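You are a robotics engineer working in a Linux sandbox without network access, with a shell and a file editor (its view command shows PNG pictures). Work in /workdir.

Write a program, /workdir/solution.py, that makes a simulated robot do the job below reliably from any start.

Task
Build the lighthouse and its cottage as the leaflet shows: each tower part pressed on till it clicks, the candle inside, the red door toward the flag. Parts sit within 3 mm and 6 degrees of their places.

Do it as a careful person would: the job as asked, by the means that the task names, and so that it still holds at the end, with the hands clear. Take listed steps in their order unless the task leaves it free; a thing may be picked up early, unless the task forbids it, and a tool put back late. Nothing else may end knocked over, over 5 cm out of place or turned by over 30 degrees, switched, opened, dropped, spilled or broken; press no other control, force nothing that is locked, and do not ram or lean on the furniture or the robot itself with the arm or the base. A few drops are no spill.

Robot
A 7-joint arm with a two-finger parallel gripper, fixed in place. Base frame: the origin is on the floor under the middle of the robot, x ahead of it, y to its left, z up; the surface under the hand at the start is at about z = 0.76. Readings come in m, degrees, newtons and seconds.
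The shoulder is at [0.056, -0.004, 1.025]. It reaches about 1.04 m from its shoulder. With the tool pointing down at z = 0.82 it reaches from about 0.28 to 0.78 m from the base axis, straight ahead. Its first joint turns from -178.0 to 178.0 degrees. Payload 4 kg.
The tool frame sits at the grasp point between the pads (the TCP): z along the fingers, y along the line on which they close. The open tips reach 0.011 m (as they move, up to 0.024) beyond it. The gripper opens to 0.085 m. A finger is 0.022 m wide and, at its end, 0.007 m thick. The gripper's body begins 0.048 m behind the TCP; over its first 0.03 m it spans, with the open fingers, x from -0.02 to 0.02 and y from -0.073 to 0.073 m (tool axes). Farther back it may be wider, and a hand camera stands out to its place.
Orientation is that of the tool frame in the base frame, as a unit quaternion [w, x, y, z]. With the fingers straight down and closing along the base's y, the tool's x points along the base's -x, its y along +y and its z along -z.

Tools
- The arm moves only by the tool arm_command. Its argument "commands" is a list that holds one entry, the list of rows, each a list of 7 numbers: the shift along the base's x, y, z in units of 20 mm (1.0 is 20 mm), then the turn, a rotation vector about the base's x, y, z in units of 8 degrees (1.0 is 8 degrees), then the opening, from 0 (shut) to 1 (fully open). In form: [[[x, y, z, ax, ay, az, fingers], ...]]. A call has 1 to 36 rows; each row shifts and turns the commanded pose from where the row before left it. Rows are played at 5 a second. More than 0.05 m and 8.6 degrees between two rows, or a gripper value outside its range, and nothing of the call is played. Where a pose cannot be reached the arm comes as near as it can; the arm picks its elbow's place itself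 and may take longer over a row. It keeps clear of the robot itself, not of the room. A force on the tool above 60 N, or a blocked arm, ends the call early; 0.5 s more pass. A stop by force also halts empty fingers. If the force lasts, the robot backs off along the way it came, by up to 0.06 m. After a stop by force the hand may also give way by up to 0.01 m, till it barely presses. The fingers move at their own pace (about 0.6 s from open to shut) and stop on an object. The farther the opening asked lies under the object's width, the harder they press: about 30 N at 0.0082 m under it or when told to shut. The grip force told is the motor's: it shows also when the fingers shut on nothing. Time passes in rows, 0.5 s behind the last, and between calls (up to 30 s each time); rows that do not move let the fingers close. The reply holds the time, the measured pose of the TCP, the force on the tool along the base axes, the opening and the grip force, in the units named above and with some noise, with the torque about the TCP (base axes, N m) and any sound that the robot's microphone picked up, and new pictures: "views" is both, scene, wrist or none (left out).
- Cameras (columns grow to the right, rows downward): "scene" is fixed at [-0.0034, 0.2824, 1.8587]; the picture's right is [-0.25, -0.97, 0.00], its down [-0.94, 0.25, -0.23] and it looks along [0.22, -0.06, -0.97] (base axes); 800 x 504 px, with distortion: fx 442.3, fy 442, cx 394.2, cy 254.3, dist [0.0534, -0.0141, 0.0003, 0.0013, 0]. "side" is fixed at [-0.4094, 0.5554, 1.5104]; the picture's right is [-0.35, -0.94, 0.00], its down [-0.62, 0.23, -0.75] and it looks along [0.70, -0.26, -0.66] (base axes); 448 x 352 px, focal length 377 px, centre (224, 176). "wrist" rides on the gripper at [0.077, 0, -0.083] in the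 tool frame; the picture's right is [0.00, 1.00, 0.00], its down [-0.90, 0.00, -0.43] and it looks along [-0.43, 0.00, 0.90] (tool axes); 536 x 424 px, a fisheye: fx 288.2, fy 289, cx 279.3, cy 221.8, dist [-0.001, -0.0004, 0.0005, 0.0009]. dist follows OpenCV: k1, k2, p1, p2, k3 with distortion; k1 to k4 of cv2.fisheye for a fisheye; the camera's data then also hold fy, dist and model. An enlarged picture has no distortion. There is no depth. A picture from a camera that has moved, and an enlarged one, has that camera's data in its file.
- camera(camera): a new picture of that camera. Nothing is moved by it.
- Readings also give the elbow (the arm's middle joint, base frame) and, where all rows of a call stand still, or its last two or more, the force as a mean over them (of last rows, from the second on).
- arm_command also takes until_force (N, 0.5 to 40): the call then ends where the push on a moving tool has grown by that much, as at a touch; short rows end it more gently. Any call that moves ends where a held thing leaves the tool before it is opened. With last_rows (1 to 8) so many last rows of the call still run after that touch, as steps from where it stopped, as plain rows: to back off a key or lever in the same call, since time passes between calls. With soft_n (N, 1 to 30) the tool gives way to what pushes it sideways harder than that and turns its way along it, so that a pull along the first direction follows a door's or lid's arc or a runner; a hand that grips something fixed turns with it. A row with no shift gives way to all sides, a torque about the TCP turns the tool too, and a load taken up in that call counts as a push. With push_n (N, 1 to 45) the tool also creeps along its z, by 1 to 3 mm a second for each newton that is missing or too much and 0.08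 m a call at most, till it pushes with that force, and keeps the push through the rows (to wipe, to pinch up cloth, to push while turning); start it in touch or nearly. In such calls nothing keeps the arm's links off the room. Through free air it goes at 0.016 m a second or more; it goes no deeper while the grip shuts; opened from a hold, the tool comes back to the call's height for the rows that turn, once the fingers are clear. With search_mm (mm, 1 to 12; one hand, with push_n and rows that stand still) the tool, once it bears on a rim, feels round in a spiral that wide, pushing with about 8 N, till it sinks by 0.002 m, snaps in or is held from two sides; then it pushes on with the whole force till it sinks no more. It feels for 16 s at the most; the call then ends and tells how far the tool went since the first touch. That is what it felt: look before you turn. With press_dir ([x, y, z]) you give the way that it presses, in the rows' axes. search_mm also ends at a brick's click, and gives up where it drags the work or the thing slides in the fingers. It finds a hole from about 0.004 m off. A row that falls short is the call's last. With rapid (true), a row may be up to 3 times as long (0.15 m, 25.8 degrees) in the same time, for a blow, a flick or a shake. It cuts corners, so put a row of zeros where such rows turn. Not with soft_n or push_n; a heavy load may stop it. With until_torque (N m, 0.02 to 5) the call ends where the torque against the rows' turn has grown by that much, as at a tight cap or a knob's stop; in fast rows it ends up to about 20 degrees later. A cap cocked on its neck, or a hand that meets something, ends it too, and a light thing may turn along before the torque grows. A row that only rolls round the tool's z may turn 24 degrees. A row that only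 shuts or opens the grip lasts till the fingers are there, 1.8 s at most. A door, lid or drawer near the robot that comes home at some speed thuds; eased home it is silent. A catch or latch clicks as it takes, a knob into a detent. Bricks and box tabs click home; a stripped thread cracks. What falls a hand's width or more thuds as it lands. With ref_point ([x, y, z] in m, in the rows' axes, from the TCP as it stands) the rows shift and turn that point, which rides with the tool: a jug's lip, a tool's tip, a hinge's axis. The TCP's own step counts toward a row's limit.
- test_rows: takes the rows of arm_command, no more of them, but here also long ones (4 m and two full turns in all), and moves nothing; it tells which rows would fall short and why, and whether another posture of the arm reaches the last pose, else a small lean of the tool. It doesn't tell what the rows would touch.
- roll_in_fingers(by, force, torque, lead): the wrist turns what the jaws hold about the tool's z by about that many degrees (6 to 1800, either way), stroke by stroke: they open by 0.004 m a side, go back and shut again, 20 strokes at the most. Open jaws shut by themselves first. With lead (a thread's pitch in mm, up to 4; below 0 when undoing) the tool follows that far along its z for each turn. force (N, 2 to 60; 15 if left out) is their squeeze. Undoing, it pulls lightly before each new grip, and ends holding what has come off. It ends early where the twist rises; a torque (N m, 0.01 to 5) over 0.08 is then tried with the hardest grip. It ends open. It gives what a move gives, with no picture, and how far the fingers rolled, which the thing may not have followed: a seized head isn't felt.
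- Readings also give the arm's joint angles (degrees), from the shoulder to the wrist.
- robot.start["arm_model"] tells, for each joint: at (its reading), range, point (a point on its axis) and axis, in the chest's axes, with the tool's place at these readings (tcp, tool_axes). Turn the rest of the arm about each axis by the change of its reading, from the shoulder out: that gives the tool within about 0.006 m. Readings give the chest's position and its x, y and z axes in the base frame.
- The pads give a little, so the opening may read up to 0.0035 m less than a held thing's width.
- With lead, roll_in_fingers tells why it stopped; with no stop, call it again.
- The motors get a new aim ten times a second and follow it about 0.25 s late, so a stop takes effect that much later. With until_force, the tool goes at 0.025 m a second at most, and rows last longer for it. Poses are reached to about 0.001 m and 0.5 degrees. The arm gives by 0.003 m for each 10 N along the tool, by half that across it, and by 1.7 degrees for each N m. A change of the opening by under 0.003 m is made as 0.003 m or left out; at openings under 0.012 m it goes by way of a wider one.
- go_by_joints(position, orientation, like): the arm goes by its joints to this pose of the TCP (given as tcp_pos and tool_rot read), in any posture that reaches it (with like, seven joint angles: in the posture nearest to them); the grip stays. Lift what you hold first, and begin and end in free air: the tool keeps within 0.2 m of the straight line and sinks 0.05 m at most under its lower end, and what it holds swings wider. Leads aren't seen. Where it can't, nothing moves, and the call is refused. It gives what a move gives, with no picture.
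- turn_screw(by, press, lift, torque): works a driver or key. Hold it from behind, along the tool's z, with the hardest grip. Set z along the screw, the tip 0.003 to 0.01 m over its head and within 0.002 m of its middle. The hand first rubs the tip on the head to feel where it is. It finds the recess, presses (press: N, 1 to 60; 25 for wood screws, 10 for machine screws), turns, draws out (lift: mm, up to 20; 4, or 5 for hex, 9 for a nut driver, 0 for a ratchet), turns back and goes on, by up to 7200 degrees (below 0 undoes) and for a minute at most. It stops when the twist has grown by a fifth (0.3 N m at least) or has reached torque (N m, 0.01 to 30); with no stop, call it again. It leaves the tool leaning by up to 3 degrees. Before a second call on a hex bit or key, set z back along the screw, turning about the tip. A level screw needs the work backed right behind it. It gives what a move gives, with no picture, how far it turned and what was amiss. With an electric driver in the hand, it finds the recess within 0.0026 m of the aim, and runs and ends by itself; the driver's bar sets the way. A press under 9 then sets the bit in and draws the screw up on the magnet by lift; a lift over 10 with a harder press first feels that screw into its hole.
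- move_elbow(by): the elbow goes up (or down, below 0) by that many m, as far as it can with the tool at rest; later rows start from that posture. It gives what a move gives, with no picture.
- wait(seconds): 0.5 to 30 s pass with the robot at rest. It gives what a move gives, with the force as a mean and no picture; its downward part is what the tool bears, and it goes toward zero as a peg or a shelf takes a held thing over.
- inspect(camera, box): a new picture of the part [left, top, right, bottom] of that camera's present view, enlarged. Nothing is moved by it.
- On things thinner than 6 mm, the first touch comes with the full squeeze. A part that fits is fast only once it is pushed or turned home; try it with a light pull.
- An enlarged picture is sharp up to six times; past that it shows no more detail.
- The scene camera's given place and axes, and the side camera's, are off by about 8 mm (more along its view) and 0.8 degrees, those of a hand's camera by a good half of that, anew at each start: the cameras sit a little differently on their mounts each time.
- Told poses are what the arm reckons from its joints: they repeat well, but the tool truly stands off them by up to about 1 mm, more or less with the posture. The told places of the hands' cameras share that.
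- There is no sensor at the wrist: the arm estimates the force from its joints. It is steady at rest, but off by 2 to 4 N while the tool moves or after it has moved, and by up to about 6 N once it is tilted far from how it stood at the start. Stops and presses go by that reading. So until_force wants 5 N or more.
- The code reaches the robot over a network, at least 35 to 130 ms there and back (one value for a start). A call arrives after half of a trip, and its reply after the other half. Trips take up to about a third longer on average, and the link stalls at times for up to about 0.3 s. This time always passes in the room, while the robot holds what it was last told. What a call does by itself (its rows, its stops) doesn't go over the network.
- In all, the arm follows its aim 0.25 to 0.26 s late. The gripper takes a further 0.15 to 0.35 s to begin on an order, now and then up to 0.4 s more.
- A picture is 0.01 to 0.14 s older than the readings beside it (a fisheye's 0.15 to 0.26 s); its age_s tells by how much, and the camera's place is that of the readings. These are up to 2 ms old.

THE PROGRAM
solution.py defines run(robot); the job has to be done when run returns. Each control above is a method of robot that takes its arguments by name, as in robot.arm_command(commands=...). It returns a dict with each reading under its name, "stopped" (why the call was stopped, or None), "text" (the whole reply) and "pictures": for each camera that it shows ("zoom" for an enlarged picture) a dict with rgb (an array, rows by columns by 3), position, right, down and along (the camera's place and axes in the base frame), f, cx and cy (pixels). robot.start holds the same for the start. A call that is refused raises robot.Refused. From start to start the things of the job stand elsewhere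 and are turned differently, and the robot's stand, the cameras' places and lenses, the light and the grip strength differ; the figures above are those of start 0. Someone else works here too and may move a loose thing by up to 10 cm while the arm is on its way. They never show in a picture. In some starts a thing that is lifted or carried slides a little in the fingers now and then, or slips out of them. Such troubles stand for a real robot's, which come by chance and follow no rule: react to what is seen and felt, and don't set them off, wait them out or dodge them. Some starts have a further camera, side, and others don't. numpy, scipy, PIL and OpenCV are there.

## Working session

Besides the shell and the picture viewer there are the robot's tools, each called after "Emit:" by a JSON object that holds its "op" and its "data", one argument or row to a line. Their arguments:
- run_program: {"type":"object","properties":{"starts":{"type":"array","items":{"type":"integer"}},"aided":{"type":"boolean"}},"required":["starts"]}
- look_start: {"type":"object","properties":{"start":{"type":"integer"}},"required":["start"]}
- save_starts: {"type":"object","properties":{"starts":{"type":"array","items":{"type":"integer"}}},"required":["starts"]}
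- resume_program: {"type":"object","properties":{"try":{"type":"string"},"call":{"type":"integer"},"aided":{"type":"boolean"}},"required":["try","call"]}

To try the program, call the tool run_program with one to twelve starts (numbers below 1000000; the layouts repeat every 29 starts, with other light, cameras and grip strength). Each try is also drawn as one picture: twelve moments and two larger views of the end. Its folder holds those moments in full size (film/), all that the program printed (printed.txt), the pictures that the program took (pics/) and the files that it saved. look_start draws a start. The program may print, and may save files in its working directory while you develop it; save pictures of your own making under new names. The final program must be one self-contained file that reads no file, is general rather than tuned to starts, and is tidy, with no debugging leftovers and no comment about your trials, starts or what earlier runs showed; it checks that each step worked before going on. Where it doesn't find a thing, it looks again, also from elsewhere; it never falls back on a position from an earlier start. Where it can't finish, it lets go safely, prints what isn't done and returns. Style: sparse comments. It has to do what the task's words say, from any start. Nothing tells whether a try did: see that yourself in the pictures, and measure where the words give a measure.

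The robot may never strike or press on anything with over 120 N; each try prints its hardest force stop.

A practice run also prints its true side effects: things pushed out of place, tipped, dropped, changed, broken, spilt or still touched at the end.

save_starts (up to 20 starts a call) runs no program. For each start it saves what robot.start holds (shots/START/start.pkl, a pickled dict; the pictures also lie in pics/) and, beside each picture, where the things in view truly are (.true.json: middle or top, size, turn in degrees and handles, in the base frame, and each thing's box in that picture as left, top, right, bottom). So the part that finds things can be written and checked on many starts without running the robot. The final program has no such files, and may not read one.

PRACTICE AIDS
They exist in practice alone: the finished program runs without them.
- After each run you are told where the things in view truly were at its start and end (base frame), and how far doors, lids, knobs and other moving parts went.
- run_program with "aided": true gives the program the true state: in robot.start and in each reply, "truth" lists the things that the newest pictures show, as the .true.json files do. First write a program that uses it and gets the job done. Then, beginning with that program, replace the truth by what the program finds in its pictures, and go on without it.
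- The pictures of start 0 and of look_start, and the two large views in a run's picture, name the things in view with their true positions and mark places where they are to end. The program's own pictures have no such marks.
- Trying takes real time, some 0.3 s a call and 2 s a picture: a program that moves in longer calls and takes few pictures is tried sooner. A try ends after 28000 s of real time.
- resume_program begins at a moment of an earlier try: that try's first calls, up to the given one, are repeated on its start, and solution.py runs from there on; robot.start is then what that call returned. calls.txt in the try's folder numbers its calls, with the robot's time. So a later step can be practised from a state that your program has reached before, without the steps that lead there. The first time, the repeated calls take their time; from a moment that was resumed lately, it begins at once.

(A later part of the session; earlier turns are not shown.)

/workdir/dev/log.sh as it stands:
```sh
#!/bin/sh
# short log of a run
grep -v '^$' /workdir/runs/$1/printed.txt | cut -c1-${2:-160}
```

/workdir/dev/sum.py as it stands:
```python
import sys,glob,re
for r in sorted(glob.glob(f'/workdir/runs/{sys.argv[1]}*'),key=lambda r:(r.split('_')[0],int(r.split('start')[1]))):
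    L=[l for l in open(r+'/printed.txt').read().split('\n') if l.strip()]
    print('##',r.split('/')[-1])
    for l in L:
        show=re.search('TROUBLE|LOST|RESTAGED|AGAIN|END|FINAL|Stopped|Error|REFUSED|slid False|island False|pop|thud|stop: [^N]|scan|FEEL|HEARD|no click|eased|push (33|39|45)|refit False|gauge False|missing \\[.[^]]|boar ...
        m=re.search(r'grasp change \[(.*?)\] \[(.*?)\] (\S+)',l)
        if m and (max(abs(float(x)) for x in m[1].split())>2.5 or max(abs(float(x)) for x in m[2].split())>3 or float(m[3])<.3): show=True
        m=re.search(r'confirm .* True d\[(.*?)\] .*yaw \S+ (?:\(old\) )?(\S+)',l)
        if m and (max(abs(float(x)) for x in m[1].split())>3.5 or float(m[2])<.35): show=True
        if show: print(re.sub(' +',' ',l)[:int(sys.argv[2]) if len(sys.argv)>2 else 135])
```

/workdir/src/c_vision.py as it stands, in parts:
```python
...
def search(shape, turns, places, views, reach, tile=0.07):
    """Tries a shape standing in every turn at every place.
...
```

Emit:
{"op": "run_program", "data": {
  "starts": [7,8,11,12,13,14,15,16,17,18],
  "aided": true
}}

```text
start 7: the program ran to its end; ended at 896 s after 610 calls; force stops 0; side effects: none; picture: runs/018_start7/film.png
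truly, at the start (base frame, m): rocky island middle [0.526, 0.366, 0.78], turned -44.0 degrees; battery candle middle [0.769, 0.211, 0.785], turned -67.0 degrees; white cottage middle [0.742, 0.156, 0.787], turned -65.0 degrees; blue cottage roof middle [0.73, 0.024, 0.782], turned -136.0 degrees; yellow flag pole middle [0.575, 0.141, 0.77], turned -69.0 degrees; large white storey middle [0.423, 0.532, 0.787], turned -128.0 degrees; large red storey middle [0.121, 0.629, 0.786], turned -57.0 degrees; small white storey middle [0.234, 0.679, 0.788], turned 90.0 degrees; small red storey middle [0.201, 0.533, 0.788], turned -173.0 degrees; blue gallery middle [0.323, 0.455, 0.781], turned 35.0 degrees; clear lantern middle [0.698, 0.254, 0.788], turned -91.0 degrees; red dome middle [0.661, 0.065, 0.788], turned -53.0 degrees; cottage board middle [0.734, 0.135, 0.775], turned -47.0 degrees
truly, at the end (base frame, m): rocky island middle [0.526, 0.365, 0.78], turned -44.0 degrees; battery candle middle [0.5, 0.407, 0.957], turned -36.0 degrees; white cottage middle [0.565, 0.335, 0.808], turned -44.0 degrees; blue cottage roof middle [0.565, 0.335, 0.833], turned 136.0 degrees; yellow flag pole middle [0.514, 0.306, 0.822], turned -45.0 degrees; large white storey middle [0.5, 0.407, 0.814], turned 136.0 degrees; large red storey middle [0.5, 0.407, 0.846], turned -143.0 degrees; small white storey middle [0.5, 0.407, 0.878], turned 46.0 degrees; small red storey middle [0.5, 0.407, 0.91], turned 158.0 degrees; blue gallery middle [0.5, 0.407, 0.935], turned 23.0 degrees; clear lantern middle [0.5, 0.407, 0.96], turned -59.0 degrees; red dome middle [0.5, 0.407, 0.99], turned -7.0 degrees; lighthouse leaflet middle [0.7, 0.53, 0.893], turned -45.0 degrees; cottage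 board middle [0.734, 0.135, 0.775], turned -47.0 degrees; tower board middle [0.283, 0.592, 0.764], turned -42.0 degrees

start 8: the program ran to its end; ended at 951 s after 632 calls; force stops 0; side effects: none; picture: runs/018_start8/film.png
truly, at the start (base frame, m): rocky island middle [0.369, 0.513, 0.78], turned -47.0 degrees; battery candle middle [0.613, 0.242, 0.785], turned -54.0 degrees; white cottage middle [0.553, 0.432, 0.787], turned -65.0 degrees; blue cottage roof middle [0.643, 0.165, 0.781], turned -104.0 degrees; yellow flag pole middle [0.629, 0.362, 0.77], turned 92.0 degrees; large white storey middle [0.26, 0.709, 0.788], turned -42.0 degrees; large red storey middle [0.016, 0.717, 0.788], turned -65.0 degrees; small white storey middle [0.161, 0.783, 0.788], turned 101.0 degrees; small red storey middle [0.208, 0.612, 0.788], turned 124.0 degrees; blue gallery middle [0.116, 0.656, 0.781], turned 122.0 degrees; clear lantern middle [0.533, 0.314, 0.788], turned 36.0 degrees; red dome middle [0.502, 0.206, 0.788], turned 1.0 degrees
truly, at the end (base frame, m): rocky island middle [0.369, 0.513, 0.78], turned -47.0 degrees; battery candle middle [0.345, 0.557, 0.957], turned -11.0 degrees; white cottage middle [0.406, 0.481, 0.808], turned -47.0 degrees; blue cottage roof middle [0.405, 0.481, 0.833], turned -48.0 degrees; yellow flag pole middle [0.354, 0.455, 0.822], turned -48.0 degrees; large white storey middle [0.345, 0.556, 0.814], turned -44.0 degrees; large red storey middle [0.345, 0.556, 0.846], turned -98.0 degrees; small white storey middle [0.345, 0.556, 0.878], turned 38.0 degrees; small red storey middle [0.345, 0.556, 0.91], turned 108.0 degrees; blue gallery middle [0.345, 0.556, 0.935], turned 105.0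 degrees; clear lantern middle [0.345, 0.556, 0.96], turned 64.0 degrees; red dome middle [0.345, 0.556, 0.99], turned 44.0 degrees; cottage board middle [0.561, 0.283, 0.775], turned -49.0 degrees; lighthouse leaflet middle [0.558, 0.672, 0.893], turned -45.0 degrees; tower board middle [0.164, 0.715, 0.764], turned -42.0 degrees

start 11: the program ran to its end; ended at 937 s after 582 calls; force stops 0; side effects: none; picture: runs/018_start11/film.png
truly, at the start (base frame, m): rocky island middle [0.45, 0.385, 0.78], turned -103.0 degrees; battery candle middle [0.713, 0.015, 0.785], turned 92.0 degrees; white cottage middle [0.544, 0.184, 0.787], turned -98.0 degrees; blue cottage roof middle [0.743, 0.121, 0.782], turned 135.0 degrees; yellow flag pole middle [0.662, 0.21, 0.773], turned -83.0 degrees; large white storey middle [0.33, 0.548, 0.788], turned -148.0 degrees; large red storey middle [0.152, 0.663, 0.788], turned 103.0 degrees; small white storey middle [0.184, 0.58, 0.788], turned -53.0 degrees; small red storey middle [0.213, 0.484, 0.788], turned 103.0 degrees; blue gallery middle [0.245, 0.62, 0.781], turned -45.0 degrees; clear lantern middle [0.632, 0.319, 0.786], turned 143.0 degrees; red dome middle [0.754, 0.231, 0.788], turned 157.0 degrees; tower board middle [0.245, 0.62, 0.764], turned -45.0 degrees
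truly, at the end (base frame, m): rocky island middle [0.451, 0.384, 0.78], turned -103.0 degrees; battery candle middle [0.474, 0.428, 0.957], turned 140.0 degrees; white cottage middle [0.447, 0.335, 0.808], turned -103.0 degrees; blue cottage roof middle [0.447, 0.335, 0.833], turned 77.0 degrees; yellow flag pole middle [0.395, 0.363, 0.822], turned -102.0 degrees; large white storey middle [0.473, 0.428, 0.814], turned 168.0 degrees; large red storey middle [0.473, 0.428, 0.846], turned 76.0 degrees; small white storey middle [0.473, 0.428, 0.878], turned -102.0 degrees; small red storey middle [0.473, 0.428, 0.91], turned 91.0 degrees; blue gallery middle [0.473, 0.428, 0.935], turned -72.0 degrees; clear lantern middle [0.473, 0.428, 0.96], turned -117.0 degrees; red dome middle [0.473, 0.428, 0.99], turned -171.0 degrees; cottage board middle [0.691, 0.175, 0.775], turned -45.0 degrees; lighthouse leaflet middle [0.664, 0.565, 0.893], turned -45.0 degrees; tower board middle [0.245, 0.62, 0.764], turned -45.0 degrees

start 12: the program ran to its end; ended at 870 s after 569 calls; force stops 0; side effects: none; picture: runs/018_start12/film.png
truly, at the start (base frame, m): rocky island middle [0.492, 0.431, 0.78], turned -42.0 degrees; battery candle middle [0.673, 0.165, 0.785], turned -44.0 degrees; white cottage middle [0.721, 0.07, 0.787], turned 126.0 degrees; blue cottage roof middle [0.586, 0.138, 0.782], turned 89.0 degrees; yellow flag pole middle [0.66, 0.198, 0.773], turned -104.0 degrees; large white storey middle [0.248, 0.635, 0.788], turned 147.0 degrees; large red storey middle [0.182, 0.534, 0.788], turned 35.0 degrees; small white storey middle [0.218, 0.721, 0.788], turned 38.0 degrees; small red storey middle [0.272, 0.483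, 0.788], turned 53.0 degrees; blue gallery middle [0.098, 0.622, 0.781], turned 44.0 degrees; clear lantern middle [0.671, 0.309, 0.788], turned 42.0 degrees; red dome middle [0.589, 0.261, 0.786], turned 133.0 degrees; cottage board middle [0.698, 0.164, 0.775], turned -45.0 degrees
truly, at the end (base frame, m): rocky island middle [0.492, 0.432, 0.78], turned -42.0 degrees; battery candle middle [0.464, 0.473, 0.957], turned -12.0 degrees; white cottage middle [0.532, 0.403, 0.808], turned -42.0 degrees; blue cottage roof middle [0.532, 0.403, 0.833], turned 138.0 degrees; yellow flag pole middle [0.482, 0.372, 0.822], turned -44.0 degrees; large white storey middle [0.465, 0.473, 0.814], turned 137.0 degrees; large red storey middle [0.465, 0.473, 0.846], turned 7.0 degrees; small white storey middle [0.465, 0.473, 0.878], turned 47.0 degrees; small red storey middle [0.465, 0.473, 0.91], turned 39.0 degrees; blue gallery middle [0.465, 0.473, 0.935], turned 16.0 degrees; clear lantern middle [0.465, 0.473, 0.959], turned 60.0 degrees; red dome middle [0.465, 0.473, 0.99], turned 139.0 degrees; lighthouse leaflet middle [0.664, 0.565, 0.893], turned -45.0 degrees; cottage board middle [0.698, 0.164, 0.775], turned -45.0 degrees; tower board middle [0.257, 0.611, 0.764], turned -50.0 degrees

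start 13: the program ran to its end; ended at 843 s after 565 calls; force stops 0; side effects: none; picture: runs/018_start13/film.png
truly, at the start (base frame, m): rocky island middle [0.4, 0.367, 0.78], turned 148.0 degrees; battery candle middle [0.639, 0.091, 0.785], turned 40.0 degrees; white cottage middle [0.624, 0.316, 0.787], turned -12.0 degrees; blue cottage roof middle [0.673, 0.038, 0.782], turned -126.0 degrees; yellow flag pole middle [0.58, 0.082, 0.773], turned 83.0 degrees; large white storey middle [0.188, 0.43, 0.784], turned 27.0 degrees; large red storey middle [0.022, 0.593, 0.787], turned -44.0 degrees; small white storey middle [0.139, 0.73, 0.788], turned 57.0 degrees; small red storey middle [0.109, 0.55, 0.788], turned -126.0 degrees; blue gallery middle [0.175, 0.62, 0.781], turned -45.0 degrees; clear lantern middle [0.527, 0.243, 0.788], turned -44.0 degrees; red dome middle [0.6, 0.168, 0.788], turned 69.0 degrees; tower board middle [0.175, 0.62, 0.764], turned -45.0 degrees
truly, at the end (base frame, m): rocky island middle [0.4, 0.367, 0.78], turned 148.0 degrees; battery candle middle [0.434, 0.332, 0.957], turned 68.0 degrees; white cottage middle [0.355, 0.388, 0.808], turned 148.0 degrees; blue cottage roof middle [0.355, 0.388, 0.833], turned -32.0 degrees; yellow flag pole middle [0.399, 0.427, 0.822], turned 146.0 degrees; large white storey middle [0.434, 0.331, 0.814], turned -32.0 degrees; large red storey middle [0.434, 0.331, 0.846], turned -42.0 degrees; small white storey middle [0.434, 0.331, 0.878], turned 58.0 degrees; small red storey middle [0.434, 0.331, 0.91], turned -158.0 degrees; blue gallery middle [0.434, 0.331, 0.935], turned -77.0 degrees; clear lantern middle [0.434, 0.331, 0.96], turned -32.0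 degrees; red dome middle [0.434, 0.331, 0.99], turned 97.0 degrees; lighthouse leaflet middle [0.594, 0.565, 0.893], turned -45.0 degrees; cottage board middle [0.62, 0.175, 0.775], turned -45.0 degrees; tower board middle [0.175, 0.62, 0.764], turned -45.0 degrees

start 14: the program ran to its end; ended at 1199 s after 767 calls; force stops 0; side effects: none; picture: runs/018_start14/film.png
truly, at the start (base frame, m): rocky island middle [0.321, 0.409, 0.78], turned 122.0 degrees; battery candle middle [0.429, 0.259, 0.78], turned 51.0 degrees; white cottage middle [0.669, 0.262, 0.787], turned -67.0 degrees; blue cottage roof middle [0.61, 0.056, 0.782], turned -36.0 degrees; yellow flag pole middle [0.699, 0.192, 0.773], turned -82.0 degrees; large white storey middle [0.222, 0.62, 0.788], turned -53.0 degrees; large red storey middle [0.026, 0.612, 0.788], turned -1.0 degrees; small white storey middle [0.128, 0.751, 0.788], turned -45.0 degrees; small red storey middle [0.093, 0.52, 0.787], turned -1.0 degrees; blue gallery middle [0.139, 0.656, 0.781], turned -45.0 degrees; clear lantern middle [0.466, 0.201, 0.788], turned -21.0 degrees; red dome middle [0.536, 0.164, 0.788], turned -147.0 degrees
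truly, at the end (base frame, m): rocky island middle [0.321, 0.409, 0.78], turned 122.0 degrees; battery candle middle [0.336, 0.362, 0.957], turned 146.0 degrees; white cottage middle [0.291, 0.448, 0.808], turned 122.0 degrees; blue cottage roof middle [0.291, 0.448, 0.833], turned -58.0 degrees; yellow flag pole middle [0.347, 0.463, 0.822], turned 120.0 degrees; large white storey middle [0.337, 0.362, 0.813], turned -59.0 degrees; large red storey middle [0.337, 0.362, 0.845], turned -44.0 degrees; small white storey middle [0.336, 0.362, 0.877], turned -58.0 degrees; small red storey middle [0.336, 0.362, 0.909], turned 8.0 degrees; blue gallery middle [0.336, 0.362, 0.935], turned -73.0 degrees; clear lantern middle [0.336, 0.362, 0.959], turned -3.0 degrees; red dome middle [0.336, 0.362, 0.99], turned -116.0 degrees; cottage board middle [0.59, 0.194, 0.775], turned -52.0 degrees

start 15: the program ran to its end; ended at 892 s after 605 calls; force stops 0; side effects: none; picture: runs/018_start15/film.png
truly, at the start (base frame, m): rocky island middle [0.463, 0.439, 0.78], turned -38.0 degrees; battery candle middle [0.667, 0.255, 0.785], turned 140.0 degrees; white cottage middle [0.719, 0.09, 0.787], turned -37.0 degrees; blue cottage roof middle [0.758, 0.15, 0.782], turned 117.0 degrees; yellow flag pole middle [0.785, 0.232, 0.773], turned -22.0 degrees; large white storey middle [0.366, 0.617, 0.788], turned -101.0 degrees; large red storey middle [0.131, 0.715, 0.788], turned 77.0 degrees; small white storey middle [0.191, 0.577, 0.786], turned -87.0 degrees; small red storey middle [0.257, 0.523, 0.786], turned -111.0 degrees; blue gallery middle [0.259, 0.662, 0.781], turned -79.0 degrees; clear lantern middle [0.624, 0.296, 0.788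], turned -150.0 degrees; red dome middle [0.631, 0.149, 0.788], turned -8.0 degrees; cottage board middle [0.687, 0.232, 0.775], turned -46.0 degrees
truly, at the end (base frame, m): rocky island middle [0.463, 0.439, 0.78], turned -38.0 degrees; battery candle middle [0.432, 0.478, 0.957], turned 177.0 degrees; white cottage middle [0.505, 0.413, 0.808], turned -38.0 degrees; blue cottage roof middle [0.505, 0.413, 0.833], turned 142.0 degrees; yellow flag pole middle [0.458, 0.379, 0.822], turned -38.0 degrees; large white storey middle [0.433, 0.478, 0.814], turned -129.0 degrees; large red storey middle [0.433, 0.478, 0.846], turned 54.0 degrees; small white storey middle [0.433, 0.478, 0.878], turned -129.0 degrees; small red storey middle [0.433, 0.478, 0.91], turned -118.0 degrees; blue gallery middle [0.433, 0.478, 0.935], turned -103.0 degrees; clear lantern middle [0.433, 0.478, 0.96], turned -128.0 degrees; red dome middle [0.433, 0.478, 0.99], turned 31.0 degrees; cottage board middle [0.687, 0.232, 0.775], turned -46.0 degrees; lighthouse leaflet middle [0.664, 0.636, 0.893], turned -45.0 degrees; tower board middle [0.259, 0.694, 0.764], turned -42.0 degrees

start 16: the program ran to its end; ended at 446 s after 270 calls; force stops 0; side effects: none; picture: runs/018_start16/film.png
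truly, at the start (base frame, m): rocky island middle [0.367, 0.469, 0.78], turned -49.0 degrees; battery candle middle [0.614, 0.246, 0.785], turned 17.0 degrees; white cottage middle [0.502, 0.225, 0.787], turned -140.0 degrees; blue cottage roof middle [0.484, 0.315, 0.78], turned 35.0 degrees; yellow flag pole middle [0.787, 0.231, 0.764], turned 134.0 degrees; large white storey middle [0.272, 0.658, 0.788], turned -50.0 degrees; large red storey middle [0.012, 0.705, 0.785], turned -69.0 degrees; small white storey middle [0.098, 0.603, 0.786], turned -155.0 degrees; small red storey middle [0.212, 0.59, 0.788], turned 96.0 degrees; blue gallery middle [0.185, 0.7, 0.781], turned -46.0 degrees; clear lantern middle [0.7, 0.122, 0.786], turned 145.0 degrees; red dome middle [0.59, 0.177, 0.788], turned -73.0 degrees; cottage board middle [0.62, 0.245, 0.775], turned -45.0 degrees
truly, at the end (base frame, m): rocky island middle [0.367, 0.469, 0.78], turned -49.0 degrees; battery candle middle [0.611, 0.249, 0.785], turned 17.0 degrees; white cottage middle [0.404, 0.436, 0.808], turned -49.0 degrees; blue cottage roof middle [0.48, 0.317, 0.779], turned 37.0 degrees; yellow flag pole middle [0.328, 0.424, 0.822], turned 173.0 degrees; large white storey middle [0.272, 0.658, 0.788], turned -50.0 degrees; large red storey middle [0.012, 0.705, 0.785], turned -69.0 degrees; small white storey middle [0.098, 0.603, 0.786], turned -155.0 degrees; small red storey middle [0.212, 0.59, 0.788], turned 96.0 degrees; blue gallery middle [0.185, 0.7, 0.781], turned -46.0 degrees; clear lantern middle [0.7, 0.124, 0.785], turned 145.0 degrees; red dome middle [0.588, 0.18, 0.788], turned -72.0 degrees; cottage board middle [0.617, 0.249, 0.775], turned -44.0 degrees;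 lighthouse leaflet middle [0.594, 0.636, 0.893], turned -45.0 degrees; tower board middle [0.185, 0.7, 0.764], turned -46.0 degrees

start 17: the program ran to its end; ended at 754 s after 518 calls; force stops 0; side effects: none; picture: runs/018_start17/film.png
truly, at the start (base frame, m): rocky island middle [0.424, 0.445, 0.78], turned -128.0 degrees; battery candle middle [0.703, 0.327, 0.785], turned 72.0 degrees; white cottage middle [0.628, 0.245, 0.787], turned -134.0 degrees; blue cottage roof middle [0.582, 0.1, 0.78], turned 110.0 degrees; yellow flag pole middle [0.716, 0.147, 0.772], turned -62.0 degrees; large white storey middle [0.284, 0.669, 0.788], turned -44.0 degrees; large red storey middle [0.04, 0.667, 0.788], turned 141.0 degrees; small white storey middle [0.145, 0.571, 0.788], turned 64.0 degrees; small red storey middle [0.252, 0.611, 0.788], turned 135.0 degrees; blue gallery middle [0.189, 0.678, 0.781], turned -44.0 degrees; clear lantern middle [0.508, 0.307, 0.788], turned 26.0 degrees; red dome middle [0.516, 0.162, 0.785], turned 119.0 degrees; cottage board middle [0.62, 0.245, 0.775], turned -45.0 degrees
truly, at the end (base frame, m): rocky island middle [0.424, 0.445, 0.78], turned -128.0 degrees; battery candle middle [0.464, 0.475, 0.957], turned 94.0 degrees; white cottage middle [0.399, 0.402, 0.808], turned -128.0 degrees; blue cottage roof middle [0.399, 0.402, 0.833], turned 52.0 degrees; yellow flag pole middle [0.366, 0.449, 0.822], turned -125.0 degrees; large white storey middle [0.464, 0.475, 0.814], turned -39.0 degrees; large red storey middle [0.464, 0.475, 0.846], turned 104.0 degrees; small white storey middle [0.464, 0.475, 0.878], turned 52.0 degrees; small red storey middle [0.464, 0.475, 0.91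], turned 112.0 degrees; blue gallery middle [0.464, 0.475, 0.935], turned -67.0 degrees; clear lantern middle [0.464, 0.475, 0.96], turned 47.0 degrees; red dome middle [0.464, 0.475, 0.99], turned 129.0 degrees; cottage board middle [0.62, 0.246, 0.775], turned -45.0 degrees; lighthouse leaflet middle [0.594, 0.636, 0.893], turned -45.0 degrees; tower board middle [0.189, 0.678, 0.764], turned -44.0 degrees

start 18: the program ran to its end; ended at 831 s after 566 calls; force stops 0; side effects: none; picture: runs/018_start18/film.png
truly, at the start (base frame, m): rocky island middle [0.468, 0.412, 0.78], turned -42.0 degrees; battery candle middle [0.626, 0.177, 0.785], turned 87.0 degrees; white cottage middle [0.751, 0.255, 0.787], turned -138.0 degrees; blue cottage roof middle [0.68, 0.208, 0.782], turned 126.0 degrees; yellow flag pole middle [0.651, 0.075, 0.772], turned -55.0 degrees; large white storey middle [0.242, 0.453, 0.786], turned -30.0 degrees; large red storey middle [0.238, 0.591, 0.788], turned 115.0 degrees; small white storey middle [0.196, 0.747, 0.788], turned 93.0 degrees; small red storey middle [0.145, 0.545, 0.785], turned 138.0 degrees; blue gallery middle [0.337, 0.559, 0.781], turned -179.0 degrees; clear lantern middle [0.692, 0.301, 0.788], turned 3.0 degrees; red dome middle [0.599, 0.115, 0.788], turned 63.0 degrees; tower board middle [0.254, 0.625, 0.764], turned -43.0 degrees
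truly, at the end (base frame, m): rocky island middle [0.468, 0.412, 0.78], turned -42.0 degrees; battery candle middle [0.44, 0.454, 0.957], turned 121.0 degrees; white cottage middle [0.508, 0.384, 0.808], turned -42.0 degrees; blue cottage roof middle [0.508, 0.384, 0.833], turned 138.0 degrees; yellow flag pole middle [0.459, 0.353, 0.822], turned -42.0 degrees; large white storey middle [0.44, 0.453, 0.814], turned -40.0 degrees; large red storey middle [0.44, 0.453, 0.846], turned 88.0 degrees; small white storey middle [0.44, 0.453, 0.878], turned 47.0 degrees; small red storey middle [0.44, 0.453, 0.91], turned 129.0 degrees; blue gallery middle [0.44, 0.453, 0.935], turned 170.0 degrees; clear lantern middle [0.44, 0.453, 0.96], turned 21.0 degrees; red dome middle [0.44, 0.453, 0.99], turned 96.0 degrees; lighthouse leaflet middle [0.664, 0.565, 0.893], turned -45.0 degrees; cottage board middle [0.691, 0.175, 0.775], turned -45.0 degrees; tower board middle [0.254, 0.625, 0.764], turned -43.0 degrees
```

```bash
cd /workdir; sed -i 's/|eased|/|/' dev/sum.py; python3 dev/sum.py 018 150 | grep -v 'NONE' | awk '/^##/{n=0} n++<20'
```

```text
## 018_start7
 156 256 stop: row 7: the held thing left the tool heard: None F [2.0, 0.5, 0.5] gap 0.0336
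 156 256 TROUBLE in travel : the arm was stopped on its way
 156 256 TROUBLE in attempt : the arm was stopped on its way
 169 273 LOST roof
 175 280 scan [710.1 51.5 768.4] ['roof']
 470 696 stop: row 6: asked heard: pop F [1.4, 0.5, 2.1] gap 0.0236
 490 726 TROUBLE in attempt : it has moved
 496 734 LOST lantern
 502 742 scan [698.2 254.9 768.4] ['lantern']
 549 808 stop: row 4: the held thing left the tool heard: None F [1.2, 0.4, 0.5] gap 0.0304
 610 896 END cpu 82 []
 610 896 FINAL cot 2/-0/0/0 fla 1/-1/0/-1 roo 2/0/0/0 lws 2/0/0/0 lrs 2/0/0/0 sws 2/0/0/0 srs 2/0/0/0 gal 2/1/0/0 can 2/0/0/0 lan 2/1/0/0 dom 2/-0/0/0
## 018_start8
 96 156 RESTAGED flag
 250 384 grasp change [0.9 0.4 3.4] [1. 1.5 0.3] 0.64 d[0.3 0.9 0.9] tilt 1.5/1 yaw 43/-44.0
 351 540 grasp change [1.5 0.3 4.3] [-0.7 1.2 -0.2] 0.58 d[0.5 1.3 0.9] tilt 1.2/1 yaw -48/38.0
 450 687 stop: row 6: asked heard: snap F [1.3, 1.1, -0.2] gap 0.0577
 566 851 stop: row 4: the held thing left the tool heard: None F [1.2, -0.7, 3.4] gap 0.0296
 632 951 END cpu 70 []
 632 951 FINAL cot 2/-0/0/0 fla 1/-1/0/-1 roo 2/0/0/-1 lws 2/0/0/3 lrs 2/0/0/0 sws 2/0/0/-5 srs 2/0/0/0 gal 2/1/0/0 can 1/0/0/0 lan 2/1/0/0 dom 2/-0/0
## 018_start11
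 582 937 END cpu 70 []
 582 937 FINAL cot 1/-0/0/0 fla 1/-1/0/1 roo 1/0/0/0 lws 2/0/0/1 lrs 2/0/0/0 sws 2/0/0/1 srs 2/0/0/0 gal 2/1/0/0 can 1/0/0/0 lan 2/1/0/0 dom 2/-0/0/0
## 018_start12
 109 191 LOST dome
 328 516 grasp change [-0.2 0.2 4.1] [ 0.7 0.4 -0. ] 0.60 d[-0.2 1.3 0.4] tilt 1.0/1 yaw -12/40.0
 379 591 stop: row 6: asked heard: snap, pop, pop F [-0.5, 1.2, 0.3] gap 0.058
 399 621 push 33 [-0.1 0.4 -1. ] -> [ 0.1 0.1 -1.1] 0.3 F [ 1.8 2.2 31.8] gap 22.8
 400 622 push 39 [ 0.1 0.1 -1.1] -> [ 0. 0.1 -1.2] 0.3 F [ 0.9 1.1 36.2] gap 23.2
 401 624 push 45 [ 0. 0.1 -1.2] -> [ 0.1 -0.1 -1.2] 0.4 F [ 2. 1.6 43.6] gap 23.6
 402 626 stop: row 6: the held thing left the tool heard: None F [0.7, 2.6, 3.0] gap 0.022
 403 627 press False 4
 419 651 push 33 [0.4 0.4 0.2] -> [-0. -0. 0.2] 0.6 F [ 1.3 1.2 32.4] gap 22.8
 420 653 push 39 [-0. -0. 0.2] -> [-0.4 -0.1 0.1] 1.1 F [ 2.2 0.9 38. ] gap 23.2
 421 654 push 45 [-0.4 -0.1 0.1] -> [-0.7 -0. 0. ] 1.4 F [ 2.7 0.4 43.2] gap 23.6
 423 657 stop: row 3: the held thing left the tool heard: None F [0.5, -0.3, 1.4] gap 0.022
The gallery sits right and gives no more under a hard press, but made no click.
 508 776 scan [592.4 256.8 769.4] ['dome']
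 569 870 END cpu 71 []
 569 870 FINAL cot 2/-0/0/0 fla 2/-1/0/-2 roo 2/0/0/0 lws 2/0/0/-1 lrs 2/0/0/0 sws 2/0/0/-1 srs 2/0/0/0 gal 2/1/0/0 can 2/0/0/0 lan 2/-0/0/0 dom 2/-0/
## 018_start13
 92 163 RESTAGED flag
 501 748 stop: row 3: the held thing left the tool heard: None F [-0.9, -0.9, 1.0] gap 0.0304
 565 843 END cpu 74 []
 565 843 FINAL cot 2/-0/0/0 fla 1/-1/0/-2 roo 2/0/0/0 lws 2/0/0/0 lrs 2/0/0/0 sws 2/0/0/0 srs 2/0/0/0 gal 2/1/0/0 can 2/0/0/0 lan 2/1/0/0 dom 2/-0/0/0
## 018_start14
 103 175 RESTAGED flag
 201 345 grasp change [-1.1 -0. 2.9] [-0.1 -0.2 0.2] 0.54 d[-1.2 -2.5 0.3] tilt 0.3/0 yaw 122/-58.0
 496 770 grasp change [0.8 0. 3.8] [-0.2 0.5 0.1] 0.49 d[-0.6 -1.2 0.3] tilt 0.4/0 yaw -58/145.0
 568 878 stop: row 3: the held thing left the tool heard: None F [0.8, -1.2, 3.6] gap 0.0304
 602 926 stop: None heard: pop, pop, pop F [1.5, 1.1, 6.2] gap 0.0509
 617 946 TROUBLE in travel : the arm finds no way
 617 946 TROUBLE in attempt : the arm finds no way
 632 972 TROUBLE in travel : the arm finds no way
 632 972 TROUBLE in attempt : the arm finds no way
 647 998 TROUBLE in travel : the arm finds no way
 647 998 TROUBLE in attempt : the arm finds no way
 662 1023 TROUBLE in travel : the arm finds no way
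 662 1023 TROUBLE in attempt : the arm finds no way
 677 1048 TROUBLE in travel : the arm finds no way
 677 1048 TROUBLE in attempt : the arm finds no way
 692 1074 TROUBLE in travel : the arm finds no way
 692 1074 TROUBLE in attempt : the arm finds no way
 707 1099 TROUBLE in travel : the arm finds no way
 707 1099 TROUBLE in attempt : the arm finds no way
## 018_start15
 96 169 RESTAGED flag
 102 176 LOST dome
 546 805 scan [631. 149.3 769.7] ['dome']
 605 892 END cpu 85 []
 605 892 FINAL cot 2/-0/0/0 fla 2/-1/0/0 roo 2/0/0/0 lws 2/0/0/-1 lrs 2/0/0/0 sws 2/0/0/-1 srs 2/0/0/0 gal 2/1/0/0 can 1/0/0/0 lan 2/1/0/0 dom 2/-0/0/
## 018_start16
 50 101 grasp change [2.8 0.2 0.7] [ 0.1 -0.3 -0.1] 0.55 d[0.2 0.8 0.2] tilt 0.4/1 yaw -49/-49.0
 84 147 TROUBLE in attempt : the fingers met something
 98 168 TROUBLE in attempt : the fingers met something
 113 194 TROUBLE in attempt : the fingers met something
 125 214 TROUBLE in attempt : the fingers met something
 137 237 TROUBLE in attempt : the fingers met something
 152 262 TROUBLE in attempt : the fingers met something
 165 282 TROUBLE in attempt : the fingers met something
 178 302 TROUBLE in attempt : the fingers met something
 192 328 TROUBLE in attempt : the fingers met something
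 212 356 TROUBLE in attempt : the fingers missed it
 237 398 RESTAGED flag
Stopped, the flag: the fingers missed it. Not in place: flag, roof, large white storey, large red storey, small white storey, small red storey, galler
 270 446 END cpu 75 ['flag', 'roof', 'large white storey', 'large red storey', 'small white storey', 'small red storey', 'gallery', 'candle', 'lantern
 270 446 FINAL cot 1/-0/0/0 fla 24/24/0/-135 roo 143/-54/15/86 lws 160/-26/0/-1 lrs 383/-61/14/0 sws 261/-92/19/-16 srs 152/-122/0/0 gal 244/-153/0/0 
## 018_start17
 458 667 stop: row 3: the held thing left the tool heard: None F [-0.7, -0.6, 1.1] gap 0.03
 518 754 END cpu 68 []
 518 754 FINAL cot 1/-0/0/0 fla 2/-1/0/3 roo 1/0/0/0 lws 1/0/0/-1 lrs 1/0/0/0 sws 1/0/0/0 srs 1/0/0/0 gal 1/1/0/0 can 1/0/0/0 lan 1/1/0/0 dom 1/-0/0/0
## 018_start18
 566 831 END cpu 71 []
 566 831 FINAL cot 1/-0/0/0 fla 1/-1/0/0 roo 1/0/0/0 lws 2/0/0/2 lrs 2/0/0/0 sws 2/0/0/-1 srs 2/0/0/0 gal 2/1/0/0 can 1/0/0/0 lan 2/1/0/0 dom 2/-0/0/0
```

```bash
cd /workdir; dev/log.sh 018_start16 165 | awk '/== flag/{f=1} f' | grep -v NONE | sed 's/  */ /g' | head -90
```

```text
 68 125 == flag
 74 133 confirm flag True d[-0.1 1. -0.6] tilt 90.0/90 yaw 134/134.0 0.43
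 74 133 to_board w6 pitch 120 tip [-0. 1. 71.] | tilt 31 roll 26 op 24 c0.41 | tilt 31 roll -92 op 24 c0.14 | 6.07 0.5s
 74 133 move w6 pitch 120 tip [-0. 1. 71.] | tilt 31 roll 26 op 24 c0.41 | tilt 31 roll -92 op 24 c0.14 | 6.07
 84 147 TROUBLE in attempt : the fingers met something
 84 147 == flag
 91 156 confirm flag True d[-0.3 0.8 -0.3] tilt 90.1/90 yaw 134/134.0 0.43
 91 156 to_board w6 pitch 120 tip [-0. 1. 71.] | tilt 31 roll -154 op 24 c0.31 | tilt 31 roll 57 op 24 c0.10 | 7.45 0.5s
 91 156 move w6 pitch 120 tip [-0. 1. 71.] | tilt 31 roll -154 op 24 c0.31 | tilt 31 roll 57 op 24 c0.10 | 7.45
 98 168 TROUBLE in attempt : the fingers met something
 98 168 == flag
 105 183 confirm flag True d[-0.2 0.8 0.2] tilt 90.1/90 yaw 134/134.0 0.43
 105 183 to_board w6 pitch 120 tip [-0. 1. 71.] | tilt 33 roll 25 op 17 c0.53 | tilt 33 roll -94 op 17 c0.55 | 8.37 0.6s
 105 183 move w6 pitch 120 tip [-0. 1. 71.] | tilt 33 roll 25 op 17 c0.53 | tilt 33 roll -94 op 17 c0.55 | 8.37
 113 194 TROUBLE in attempt : the fingers met something
 113 194 == flag
 119 203 confirm flag True d[-0.4 0.7 0.4] tilt 90.0/90 yaw 134/134.0 0.42
 119 203 to_board w6 pitch 120 tip [-0. 1. 71.] | tilt 30 roll -153 op 24 c0.47 | tilt 30 roll 89 op 24 c0.00 | 8.56 0.6s
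 119 203 move w6 pitch 120 tip [-0. 1. 71.] | tilt 30 roll -153 op 24 c0.47 | tilt 30 roll 89 op 24 c0.00 | 8.56
 125 214 TROUBLE in attempt : the fingers met something
 125 214 == flag
 131 225 confirm flag True d[-0.6 0.7 0.1] tilt 90.1/90 yaw 134/134.0 0.42
 131 225 to_board w6 pitch 120 tip [-0. 1. 71.] | tilt 31 roll -154 op 24 c0.31 | tilt 31 roll 57 op 24 c0.10 | 9.85 0.7s
 131 225 move w6 pitch 120 tip [-0. 1. 71.] | tilt 31 roll -154 op 24 c0.31 | tilt 31 roll 57 op 24 c0.10 | 9.85
 137 237 TROUBLE in attempt : the fingers met something
 137 237 == flag
 144 251 confirm flag True d[-0.5 0.9 0.5] tilt 90.1/90 yaw 134/134.0 0.41
 144 251 to_board w6 pitch 120 tip [-0. 1. 71.] | tilt 33 roll 25 op 17 c0.46 | tilt 33 roll -94 op 17 c0.55 | 9.55 0.6s
 144 251 move w6 pitch 120 tip [-0. 1. 71.] | tilt 33 roll 25 op 17 c0.46 | tilt 33 roll -94 op 17 c0.55 | 9.55
 152 262 TROUBLE in attempt : the fingers met something
 152 262 == flag
 158 270 confirm flag True d[-0.4 0.6 0.5] tilt 90.0/90 yaw 134/134.0 0.41
 158 270 to_board w6 pitch 120 tip [-0. 1. 71.] | tilt 33 roll 25 op 17 c0.45 | tilt 33 roll -94 op 17 c0.55 | 10.76 0.7s
 158 270 move w6 pitch 120 tip [-0. 1. 71.] | tilt 33 roll 25 op 17 c0.45 | tilt 33 roll -94 op 17 c0.55 | 10.76
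 165 282 TROUBLE in attempt : the fingers met something
 165 282 == flag
 171 290 confirm flag True d[-0.3 0.8 -0.1] tilt 90.0/90 yaw 134/134.0 0.42
 171 290 to_board w6 pitch 120 tip [-0. 1. 71.] | tilt 31 roll -154 op 24 c0.26 | tilt 31 roll 57 op 24 c0.10 | 10.97 0.8s
 171 290 move w6 pitch 120 tip [-0. 1. 71.] | tilt 31 roll -154 op 24 c0.26 | tilt 31 roll 57 op 24 c0.10 | 10.97
 178 302 TROUBLE in attempt : the fingers met something
 178 302 == flag
 185 316 confirm flag True d[-0.7 1.2 0.6] tilt 90.0/90 yaw 134/135.0 0.42
 185 316 to_board w6 pitch 120 tip [-0. 1. 71.] | tilt 33 roll 25 op 17 c0.43 | tilt 33 roll -94 op 17 c0.55 | 11.91 0.9s
 185 316 move w6 pitch 120 tip [-0. 1. 71.] | tilt 33 roll 25 op 17 c0.43 | tilt 33 roll -94 op 17 c0.55 | 11.91
 192 328 TROUBLE in attempt : the fingers met something
 192 328 == flag
 198 336 confirm flag True d[-0.1 0.3 1.3] tilt 90.0/90 yaw 134/135.0 0.39
 198 336 to_board w8 pitch 105 tip [ 1. -2. 3.] | tilt 26 roll -152 op 13 c1.67 | tilt 29 roll 82 op 25 c0.03 | 10.77 0.7s
 198 336 move w8 pitch 105 tip [ 1. -2. 3.] | tilt 26 roll -152 op 13 c1.67 | tilt 29 roll 82 op 25 c0.03 | 10.77
 208 351 reach d[-0. 0.2 1.2] tilt 89.8/90 yaw 134/135.0 tool err [-0.1 0.3 1.7] F [-2.8 -2.1 8.6] q [ 5. 79. 11. 19. -37. 87. -137.]
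 210 353 eased [ 360.3 -255.9 -32.6] F [ 0.5 -1.7 4.3]
 212 356 TROUBLE in attempt : the fingers missed it
 212 356 == flag
 219 370 confirm flag True d[0.2 1. 0.1] tilt 90.1/90 yaw 125/125.0 0.51
 219 370 to_board w6 pitch 105 tip [ 0. -1. 63.] | tilt 16 roll 20 op 12 c0.75 | tilt 16 roll -89 op 24 c0.00 | 4.94 0.2s
 219 370 move w6 pitch 105 tip [ 0. -1. 63.] | tilt 16 roll 20 op 12 c0.75 | tilt 16 roll -89 op 24 c0.00 | 4.94
 226 382 reach d[0. 1.1 0.2] tilt 90.0/90 yaw 125/125.0 tool err [-0.3 -0.3 0.5] F [-0.1 0.1 2.7] q [15. 69. -6. 38. 7. 57. 16.]
 227 383 took gap 6.1
 231 390 grasp change [-1.3 -0.2 0.9] [-0. 0.6 -0.5] 0.41 d[0.9 2.2 1.6] tilt 89.4/89 yaw 31/31.0
 237 398 RESTAGED flag
 237 398 == flag
 243 408 confirm flag True d[0.2 1.1 0. ] tilt 89.9/90 yaw 31/31.0 0.47
 243 408 to_seat w13 pitch 60 tip [ 0. -2. 35.] | tilt 30 roll -89 op 31 c0.04 | tilt 60 roll 46 op 31 c0.05 | 3.75 0.5s
 243 408 move w13 pitch 60 tip [ 0. -2. 35.] | tilt 30 roll -89 op 31 c0.04 | tilt 60 roll 46 op 31 c0.05 | 3.75
 253 421 reach d[0.2 1.1 0.1] tilt 89.9/90 yaw 31/31.0 tool err [-0.3 -0.6 0. ] F [ 0.7 -1. 2.7] q [ 16. 64. -8. 54. -24. 69. -69.]
 254 422 took gap 12.8
 258 432 island True [-0.1 -0.3 -0.3] -0.4 0.71
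 259 432 grasp change [-0.8 -0.6 1.2] [ 0.3 -0.4 -0. ] 0.41 d[-0.9 2.1 -2.5] tilt 0.7/0 yaw 176/176.0
 262 434 grasp change [-0. -0. 0.1] [ 0.1 -0.1 -0.1] 0.42 d[-0.6 1.6 -2.4] tilt 0.1/0 yaw 176/176.0
 265 437 lined up [-0. -0.3 20.6] 0.5 F [ 0.7 -0.1 -2.4]
 267 442 push 11 [-0.1 -0.1 -2.6] -> [ 0.1 -0.1 -2.9] 0.5 F [-0.9 1.3 5.8] gap 12.8
 267 442 slid True [ 0.1 -0.1 -2.9] F [-0.9 1.3 5.8]
Stopped, the flag: the fingers missed it. Not in place: flag, roof, large white storey, large red storey, small white storey, small red storey, gallery, candle, lant
 270 446 END cpu 75 ['flag', 'roof', 'large white storey', 'large red storey', 'small white storey', 'small red storey', 'gallery', 'candle', 'lantern', 'dome']
 270 446 FINAL cot 1/-0/0/0 fla 24/24/0/-135 roo 143/-54/15/86 lws 160/-26/0/-1 lrs 383/-61/14/0 sws 261/-92/19/-16 srs 152/-122/0/0 gal 244/-153/0/0 can 377/-172/0
```

```bash
cd /workdir; dev/log.sh 018_start14 260 | awk '$1>=590 && $1<=632' | sed 's/  */ /g'; echo; dev/log.sh 018_start12 160 | awk '$1>=372 && $1<=403' | sed 's/  */ /g'; echo; dev/log.sh 018_start7 160 | awk '($1>=150 && $1<=185) || ($1>=465 && $1<=484)' | sed 's/  */ /g'
```

```text
 591 914 island True [ 0.2 -0. -0.2] -0.4 0.68
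 592 914 grasp change [-0.3 -0.1 -0.6] [-0.4 0.5 -0. ] 0.52 d[-0.7 -2. 0.4] tilt 0.2/0 yaw 32/-115.0
 595 917 grasp change [ 0. -0.1 0.1] [ 0.1 0.1 -0. ] 0.53 d[-0.6 -1.9 1.2] tilt 0.3/1 yaw 32/-115.0
 599 921 lined up [ 0.3 -0. 11. ] 0.3 F [0.1 0.7 2.3]
 601 924 push 11 [0.2 0.6 7.7] -> [-0.2 -1. 3.3] 0.2 F [2.7 2.4 0.8] gap 50.9
 602 926 stop: None heard: pop, pop, pop F [1.5, 1.1, 6.2] gap 0.0509
 602 926 push 11 [-0.2 -1. 3.3] -> [-0.4 -2.2 1.4] 0.2 F [1.5 1.1 6.2] gap 50.9
 603 927 stop: None heard: snap, snap F [-0.5, 0.5, 10.5] gap 0.0509
 603 927 push 11 [-0.4 -2.2 1.4] -> [-0.7 -2.5 1.1] 0.3 F [-0.5 0.5 10.5] gap 50.9
 603 927 slid True [-0.7 -2.5 1.1] F [-0.5 0.5 10.5]
 606 932 == dome
 614 944 refit True [ 0.1 -0.1 -1.1] -0.3
 614 944 confirm dome True d[-0.2 -1.8 0.5] tilt 0.2/0 yaw 32/-116.0 0.65 seat [0.5 1.4 0.2 0. ]
 614 944 pressing tilt 0 roll 0 c0.00
 616 946 test_rows: would fall short: row 5, 6, 7 (row 5: joint 1 at its end (1 is at the shoulder); short by 0.005 m and 3.0 degrees; another posture of the arm reaches the last pose)
 617 946 test_rows: would fall short: row 18, 19, 20, 21, 22, 23, 24, 25 (row 18: joint 1 at its end (1 is at the shoulder); short by 0.001 m and 3.0 degrees; another posture of the arm reaches the last pose)
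 617 946 TROUBLE in travel : the arm finds no way
 617 946 TROUBLE in attempt : the arm finds no way
 617 946 == dome
 619 947 test_rows: would fall short: row 8, 9 (row 8: joint 1 at its end (1 is at the shoulder); short by 0.005 m and 11.0 degrees; another posture of the arm reaches the last pose)
 625 959 test_rows: would fall short: row 4, 5, 6, 7, 8, 9 (row 4: joint 1, 5, 7 at its end (1 is at the shoulder); short by 0.002 m and 9.0 degrees; another posture of the arm reaches the last pose)
 629 969 refit True [ 0. -0. -1.3] -0.3
 629 969 confirm dome True d[-0.2 -1.7 0.5] tilt 0.1/0 yaw 32/-116.0 0.64 seat [0.5 1.7 0.1 0. ]
 629 969 pressing tilt 0 roll 0 c0.00
 631 972 test_rows: would fall short: row 5, 6, 7 (row 5: joint 1 at its end (1 is at the shoulder); short by 0.005 m and 4.0 degrees; another posture of the arm reaches the last pose)
 632 972 test_rows: would fall short: row 19, 20, 21, 22, 23, 24, 25 (row 19: joint 1 at its end (1 is at the shoulder); short by 0.004 m and 10.0 degrees; another posture of the arm reaches the last pose)
 632 972 TROUBLE in travel : the arm finds no way
 632 972 TROUBLE in attempt : the arm finds no way
 632 972 == dome

 373 583 island True [ 0.2 -0.4 0.6] -0.3 0.77
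 374 583 grasp change [ 0.3 -0.1 -0.7] [0.2 0.2 0. ] 0.35 d[ 0.2 1.4 -0.1] tilt 0.7/1 yaw -28/16.0
 377 587 grasp change [ 0.1 0.2 -0.1] [-0.1 -0. 0. ] 0.34 d[0.2 0.9 0.2] tilt 0.1/1 yaw -28/16.0
 378 589 lined up [ 0. -0.2 11.5] 0.2 F [-2. 0.6 3.6]
 379 591 stop: row 6: asked heard: snap, pop, pop F [-0.5, 1.2, 0.3] gap 0.058
 380 592 stop: None heard: snap F [2.1, 0.5, 6.4] gap 0.058
 380 592 push 11 [-0.6 0. 4.8] -> [-0.7 -0.4 1.8] 0.1 F [2.1 0.5 6.4] gap 58.0
 381 594 push 11 [-0.7 -0.4 1.8] -> [-0.6 -0.4 1.7] 0.1 F [1.5 0. 9.2] gap 58.0
 381 594 slid True [-0.6 -0.4 1.7] F [1.5 0. 9.2]
 384 598 == gallery
 390 606 refit True [ 0.4 -0.6 0.9] -0.7
 390 606 confirm gallery True d[-0.4 1.4 -0.4] tilt 0.3/0 yaw -27/16.0 0.49 seat [0.2 0.7 0.3 0. ]
 390 606 pressing tilt 0 roll 0 c0.00
 398 619 push 27 [0.2 0.5 0.4] -> [-0.1 0.4 -1. ] 0.2 F [ 0.8 0. 23.4] gap 22.4
 399 621 push 33 [-0.1 0.4 -1. ] -> [ 0.1 0.1 -1.1] 0.3 F [ 1.8 2.2 31.8] gap 22.8
 400 622 push 39 [ 0.1 0.1 -1.1] -> [ 0. 0.1 -1.2] 0.3 F [ 0.9 1.1 36.2] gap 23.2
 401 624 push 45 [ 0. 0.1 -1.2] -> [ 0.1 -0.1 -1.2] 0.4 F [ 2. 1.6 43.6] gap 23.6
 402 626 stop: row 6: the held thing left the tool heard: None F [0.7, 2.6, 3.0] gap 0.022
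 402 626 eased [ 0.2 0.3 -0.8] F [0.7 2.6 3. ]
 403 627 press False 4
 403 627 == gallery

 152 251 reach d[-0.1 1.7 -0.1] tilt 0.3/0 yaw 44/-136.0 tool err [-0.2 -0.4 0.2] F [0.5 1. 1.6] q [ 5. 64. 7. 48. -6. 69. -45.]
 153 253 took gap 60.0
 156 256 stop: row 7: the held thing left the tool heard: None F [2.0, 0.5, 0.5] gap 0.0336
 156 256 TROUBLE in travel : the arm was stopped on its way
 156 256 TROUBLE in attempt : the arm was stopped on its way
 160 262 == roof
 163 265 island True [ 0.6 0.8 -0.4] -0.3 0.69
 169 273 LOST roof
 169 273 confirm roof False NO POSE 
 175 280 scan [710.1 51.5 768.4] ['roof']
 181 289 confirm roof True d[-0.5 2.1 0.4] tilt 0.3/0 yaw 44/-136.0 0.49
 181 289 to_seat w60 pitch 0 tip [0. 0. 2.] | tilt 0 roll 132 op 78 c0.14 | tilt 0 roll 15 op 78 c0.00 | 1.60 0.1s
 465 690 grasp change [ 0.6 -0.2 -0.9] [-0.3 -1.3 0.2] 0.38 d[-0.1 1.7 0.1] tilt 1.4/1 yaw 31/-36.0
 469 695 lined up [ 0.4 -0. 10.9] 0.1 F [1.9 2.3 1.9]
 470 696 stop: row 6: asked heard: pop F [1.4, 0.5, 2.1] gap 0.0236
 471 698 stop: None heard: snap F [1.0, 1.1, 7.6] gap 0.0236
 471 698 push 11 [0.5 0.1 6.4] -> [-0.4 -0.6 0.8] 0.6 F [1. 1.1 7.6] gap 23.6
 472 700 push 11 [-0.4 -0.6 0.8] -> [-0.6 -0.4 0.7] 0.7 F [ 1.3 1.3 13.5] gap 23.6
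 472 700 slid True [-0.6 -0.4 0.7] F [ 1.3 1.3 13.5]
 473 701 eased [-0.4 -0.1 1. ] F [-0.1 0.4 4.5]
 475 704 == candle
 481 712 refit True [ 0.2 0.4 -0.3] -0.5
 481 712 confirm candle True d[-0.1 2.1 -0.2] tilt 0.8/0 yaw -44/-36.0 0.48 seat [0.4 0.6 0.8 0. ]
 481 712 == lantern
```

```bash
cd /workdir; cat > dev/slid.py <<'E'
import sys,glob,re
import numpy as np
for r in sorted(sum((glob.glob(f'/workdir/runs/{a}*') for a in sys.argv[1:]),[])):
    out=[];pop=''
    for l in open(r+'/printed.txt'):
        m=re.search('== (.*)',l)
        if m: name=m[1]
        if 'pop' in l: pop='!'
        m=re.search(r'lined up \[(.*?)\]',l)
        if m: a=np.array(m[1].split(),float); pop=''
        m=re.search(r'slid (\w+) \[(.*?)\]',l)
        if m:
            b=np.array(m[2].split(),float); out.append('%s %.1f/%.1f%s'%(''.join(w[0] for w in name.split()) if ' ' in name else name[:3],np.hypot(*(b-a)[:2]),b[2],pop))
    print(r.split('/')[-1][2:].replace('_start','/'),' '.join(out))
E
python3 dev/slid.py 017 018; grep -h 'heard: [a-z]' runs/01[5-8]*/printed.txt | grep -o 'heard: [a-z, ]*' | sort | uniq -c; grep -c HEARD runs/01[78]*/printed.txt | grep -v ':0'
```

```text
7/1 cot 0.2/0.3 fla 2.6/-2.4 roo 1.2/0.1 lws 0.7/1.4 lrs 0.4/1.0 sws 0.2/1.2 srs 1.7/1.1 gal 0.3/1.4 can 0.3/0.9 lan 0.4/0.1 dom 0.4/1.4
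7/10 cot 0.7/-0.2 fla 0.8/0.7 roo 1.0/0.5 lws 0.2/1.3 lrs 0.4/1.4 sws 0.8/0.7 srs 0.2/1.2 gal 0.5/1.9 can 1.5/-0.2 lan 0.8/0.7 dom 1.2/1.3
7/19 cot 0.4/0.1 fla 0.3/0.3 roo 0.2/-0.6 lws 0.7/2.7 lrs 0.2/1.3 sws 0.3/0.7 srs 0.2/1.1 gal 0.9/1.8 can 0.3/0.3 lan 0.5/1.6 dom 0.9/1.3
7/3 cot 0.7/0.5 fla 6.1/-3.0 fla 1.2/2.4 roo 0.7/-0.4 lws 0.3/1.8 lrs 0.5/2.1 sws 0.6/2.1 srs 0.1/1.6 gal 0.6/2.1 can 0.6/0.5 lan 0.9/0.9 dom 0.9/1.6
7/4 cot 0.5/0.8 fla 6.0/-0.7 roo 1.8/0.6 lws 1.2/1.3 lrs 0.2/1.5 sws 0.7/2.7 srs 0.5/1.6 gal 0.7/1.8 can 0.5/1.2 lan 1.1/0.8 dom 1.7/2.2
7/9 cot 0.3/0.0 fla 3.0/-1.8 fla 1.7/2.9 roo 0.4/0.3 lws 1.0/0.9 lrs 0.7/0.8 sws 1.3/0.8 srs 0.9/0.9 gal 0.9/0.9 can 0.4/-1.1 lan 1.5/1.0 dom 0.1/0.7
8/11 cot 0.7/0.6 fla 0.2/-0.4 roo 0.7/-0.6 lws 0.6/1.5 lrs 0.9/2.0 sws 0.5/2.1 srs 0.4/1.5 gal 0.5/1.6 can 1.1/0.2 lan 0.7/1.6 dom 0.6/2.1
8/12 cot 0.5/0.7 fla 0.5/0.0 roo 1.5/0.2 lws 0.2/1.4 lrs 0.5/1.3 sws 0.2/1.3 srs 0.5/1.3 gal 0.6/1.7! can 1.2/-0.3 lan 0.2/1.0 dom 0.6/1.2
8/13 cot 1.0/0.4 fla 0.9/-0.0 roo 2.0/0.1 lws 0.9/1.0 lrs 0.9/1.3 sws 0.3/1.6 srs 0.5/1.2 gal 0.8/1.1 can 0.1/0.7 lan 1.0/1.6 dom 0.9/1.7
8/14 cot 0.6/0.4 fla 0.5/0.8 roo 0.4/0.0 lws 0.6/1.7 lrs 0.6/1.7 sws 0.4/1.7 srs 0.9/1.7 gal 0.3/2.0 can 0.6/0.5 lan 0.8/0.5 dom 2.7/1.1!
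8/15 cot 0.0/0.8 fla 2.0/-0.2 roo 2.0/0.0 lws 0.9/1.4 lrs 1.3/1.2 sws 1.0/1.1 srs 0.7/1.1 gal 0.7/2.0 can 1.2/0.4 lan 1.0/1.6 dom 1.7/1.4
8/16 cot 0.3/-0.2 fla 0.2/-2.9
8/17 cot 0.6/0.2 fla 0.4/0.1 roo 0.9/0.0 lws 0.5/2.0 lrs 0.1/1.3 sws 0.6/1.9 srs 1.2/0.8 gal 0.8/0.9 can 1.1/-0.1 lan 0.4/0.3 dom 1.1/1.6
8/18 cot 0.4/0.5 fla 0.8/0.7 roo 1.6/0.4 lws 0.6/1.9 lrs 0.3/2.0 sws 0.9/2.2 srs 1.0/2.1 gal 0.3/1.8 can 1.0/1.2 lan 2.3/0.0 dom 0.6/1.1
8/7 cot 0.5/0.1 fla 0.5/0.8 roo 1.2/0.8 lws 0.6/1.5 lrs 0.0/1.9 sws 0.4/1.7 srs 0.6/1.7 gal 0.2/1.7 can 1.1/0.7! lan 1.8/1.2 dom 0.3/2.2
8/8 cot 0.6/0.3 fla 0.9/-2.2 roo 1.5/0.3 lws 0.1/2.0 lrs 0.3/1.6 sws 0.6/1.8 srs 0.6/2.2 gal 0.4/1.4 can 0.5/0.8 lan 0.8/2.0 dom 0.4/1.7
     14 heard: pop 
      7 heard: pop, pop 
      1 heard: pop, pop, pop 
      1 heard: pop, snap 
    160 heard: snap 
      1 heard: snap, pop, pop 
      1 heard: snap, pop, pop, pop 
      1 heard: snap, snap 
      1 heard: snap, snap, snap 
```

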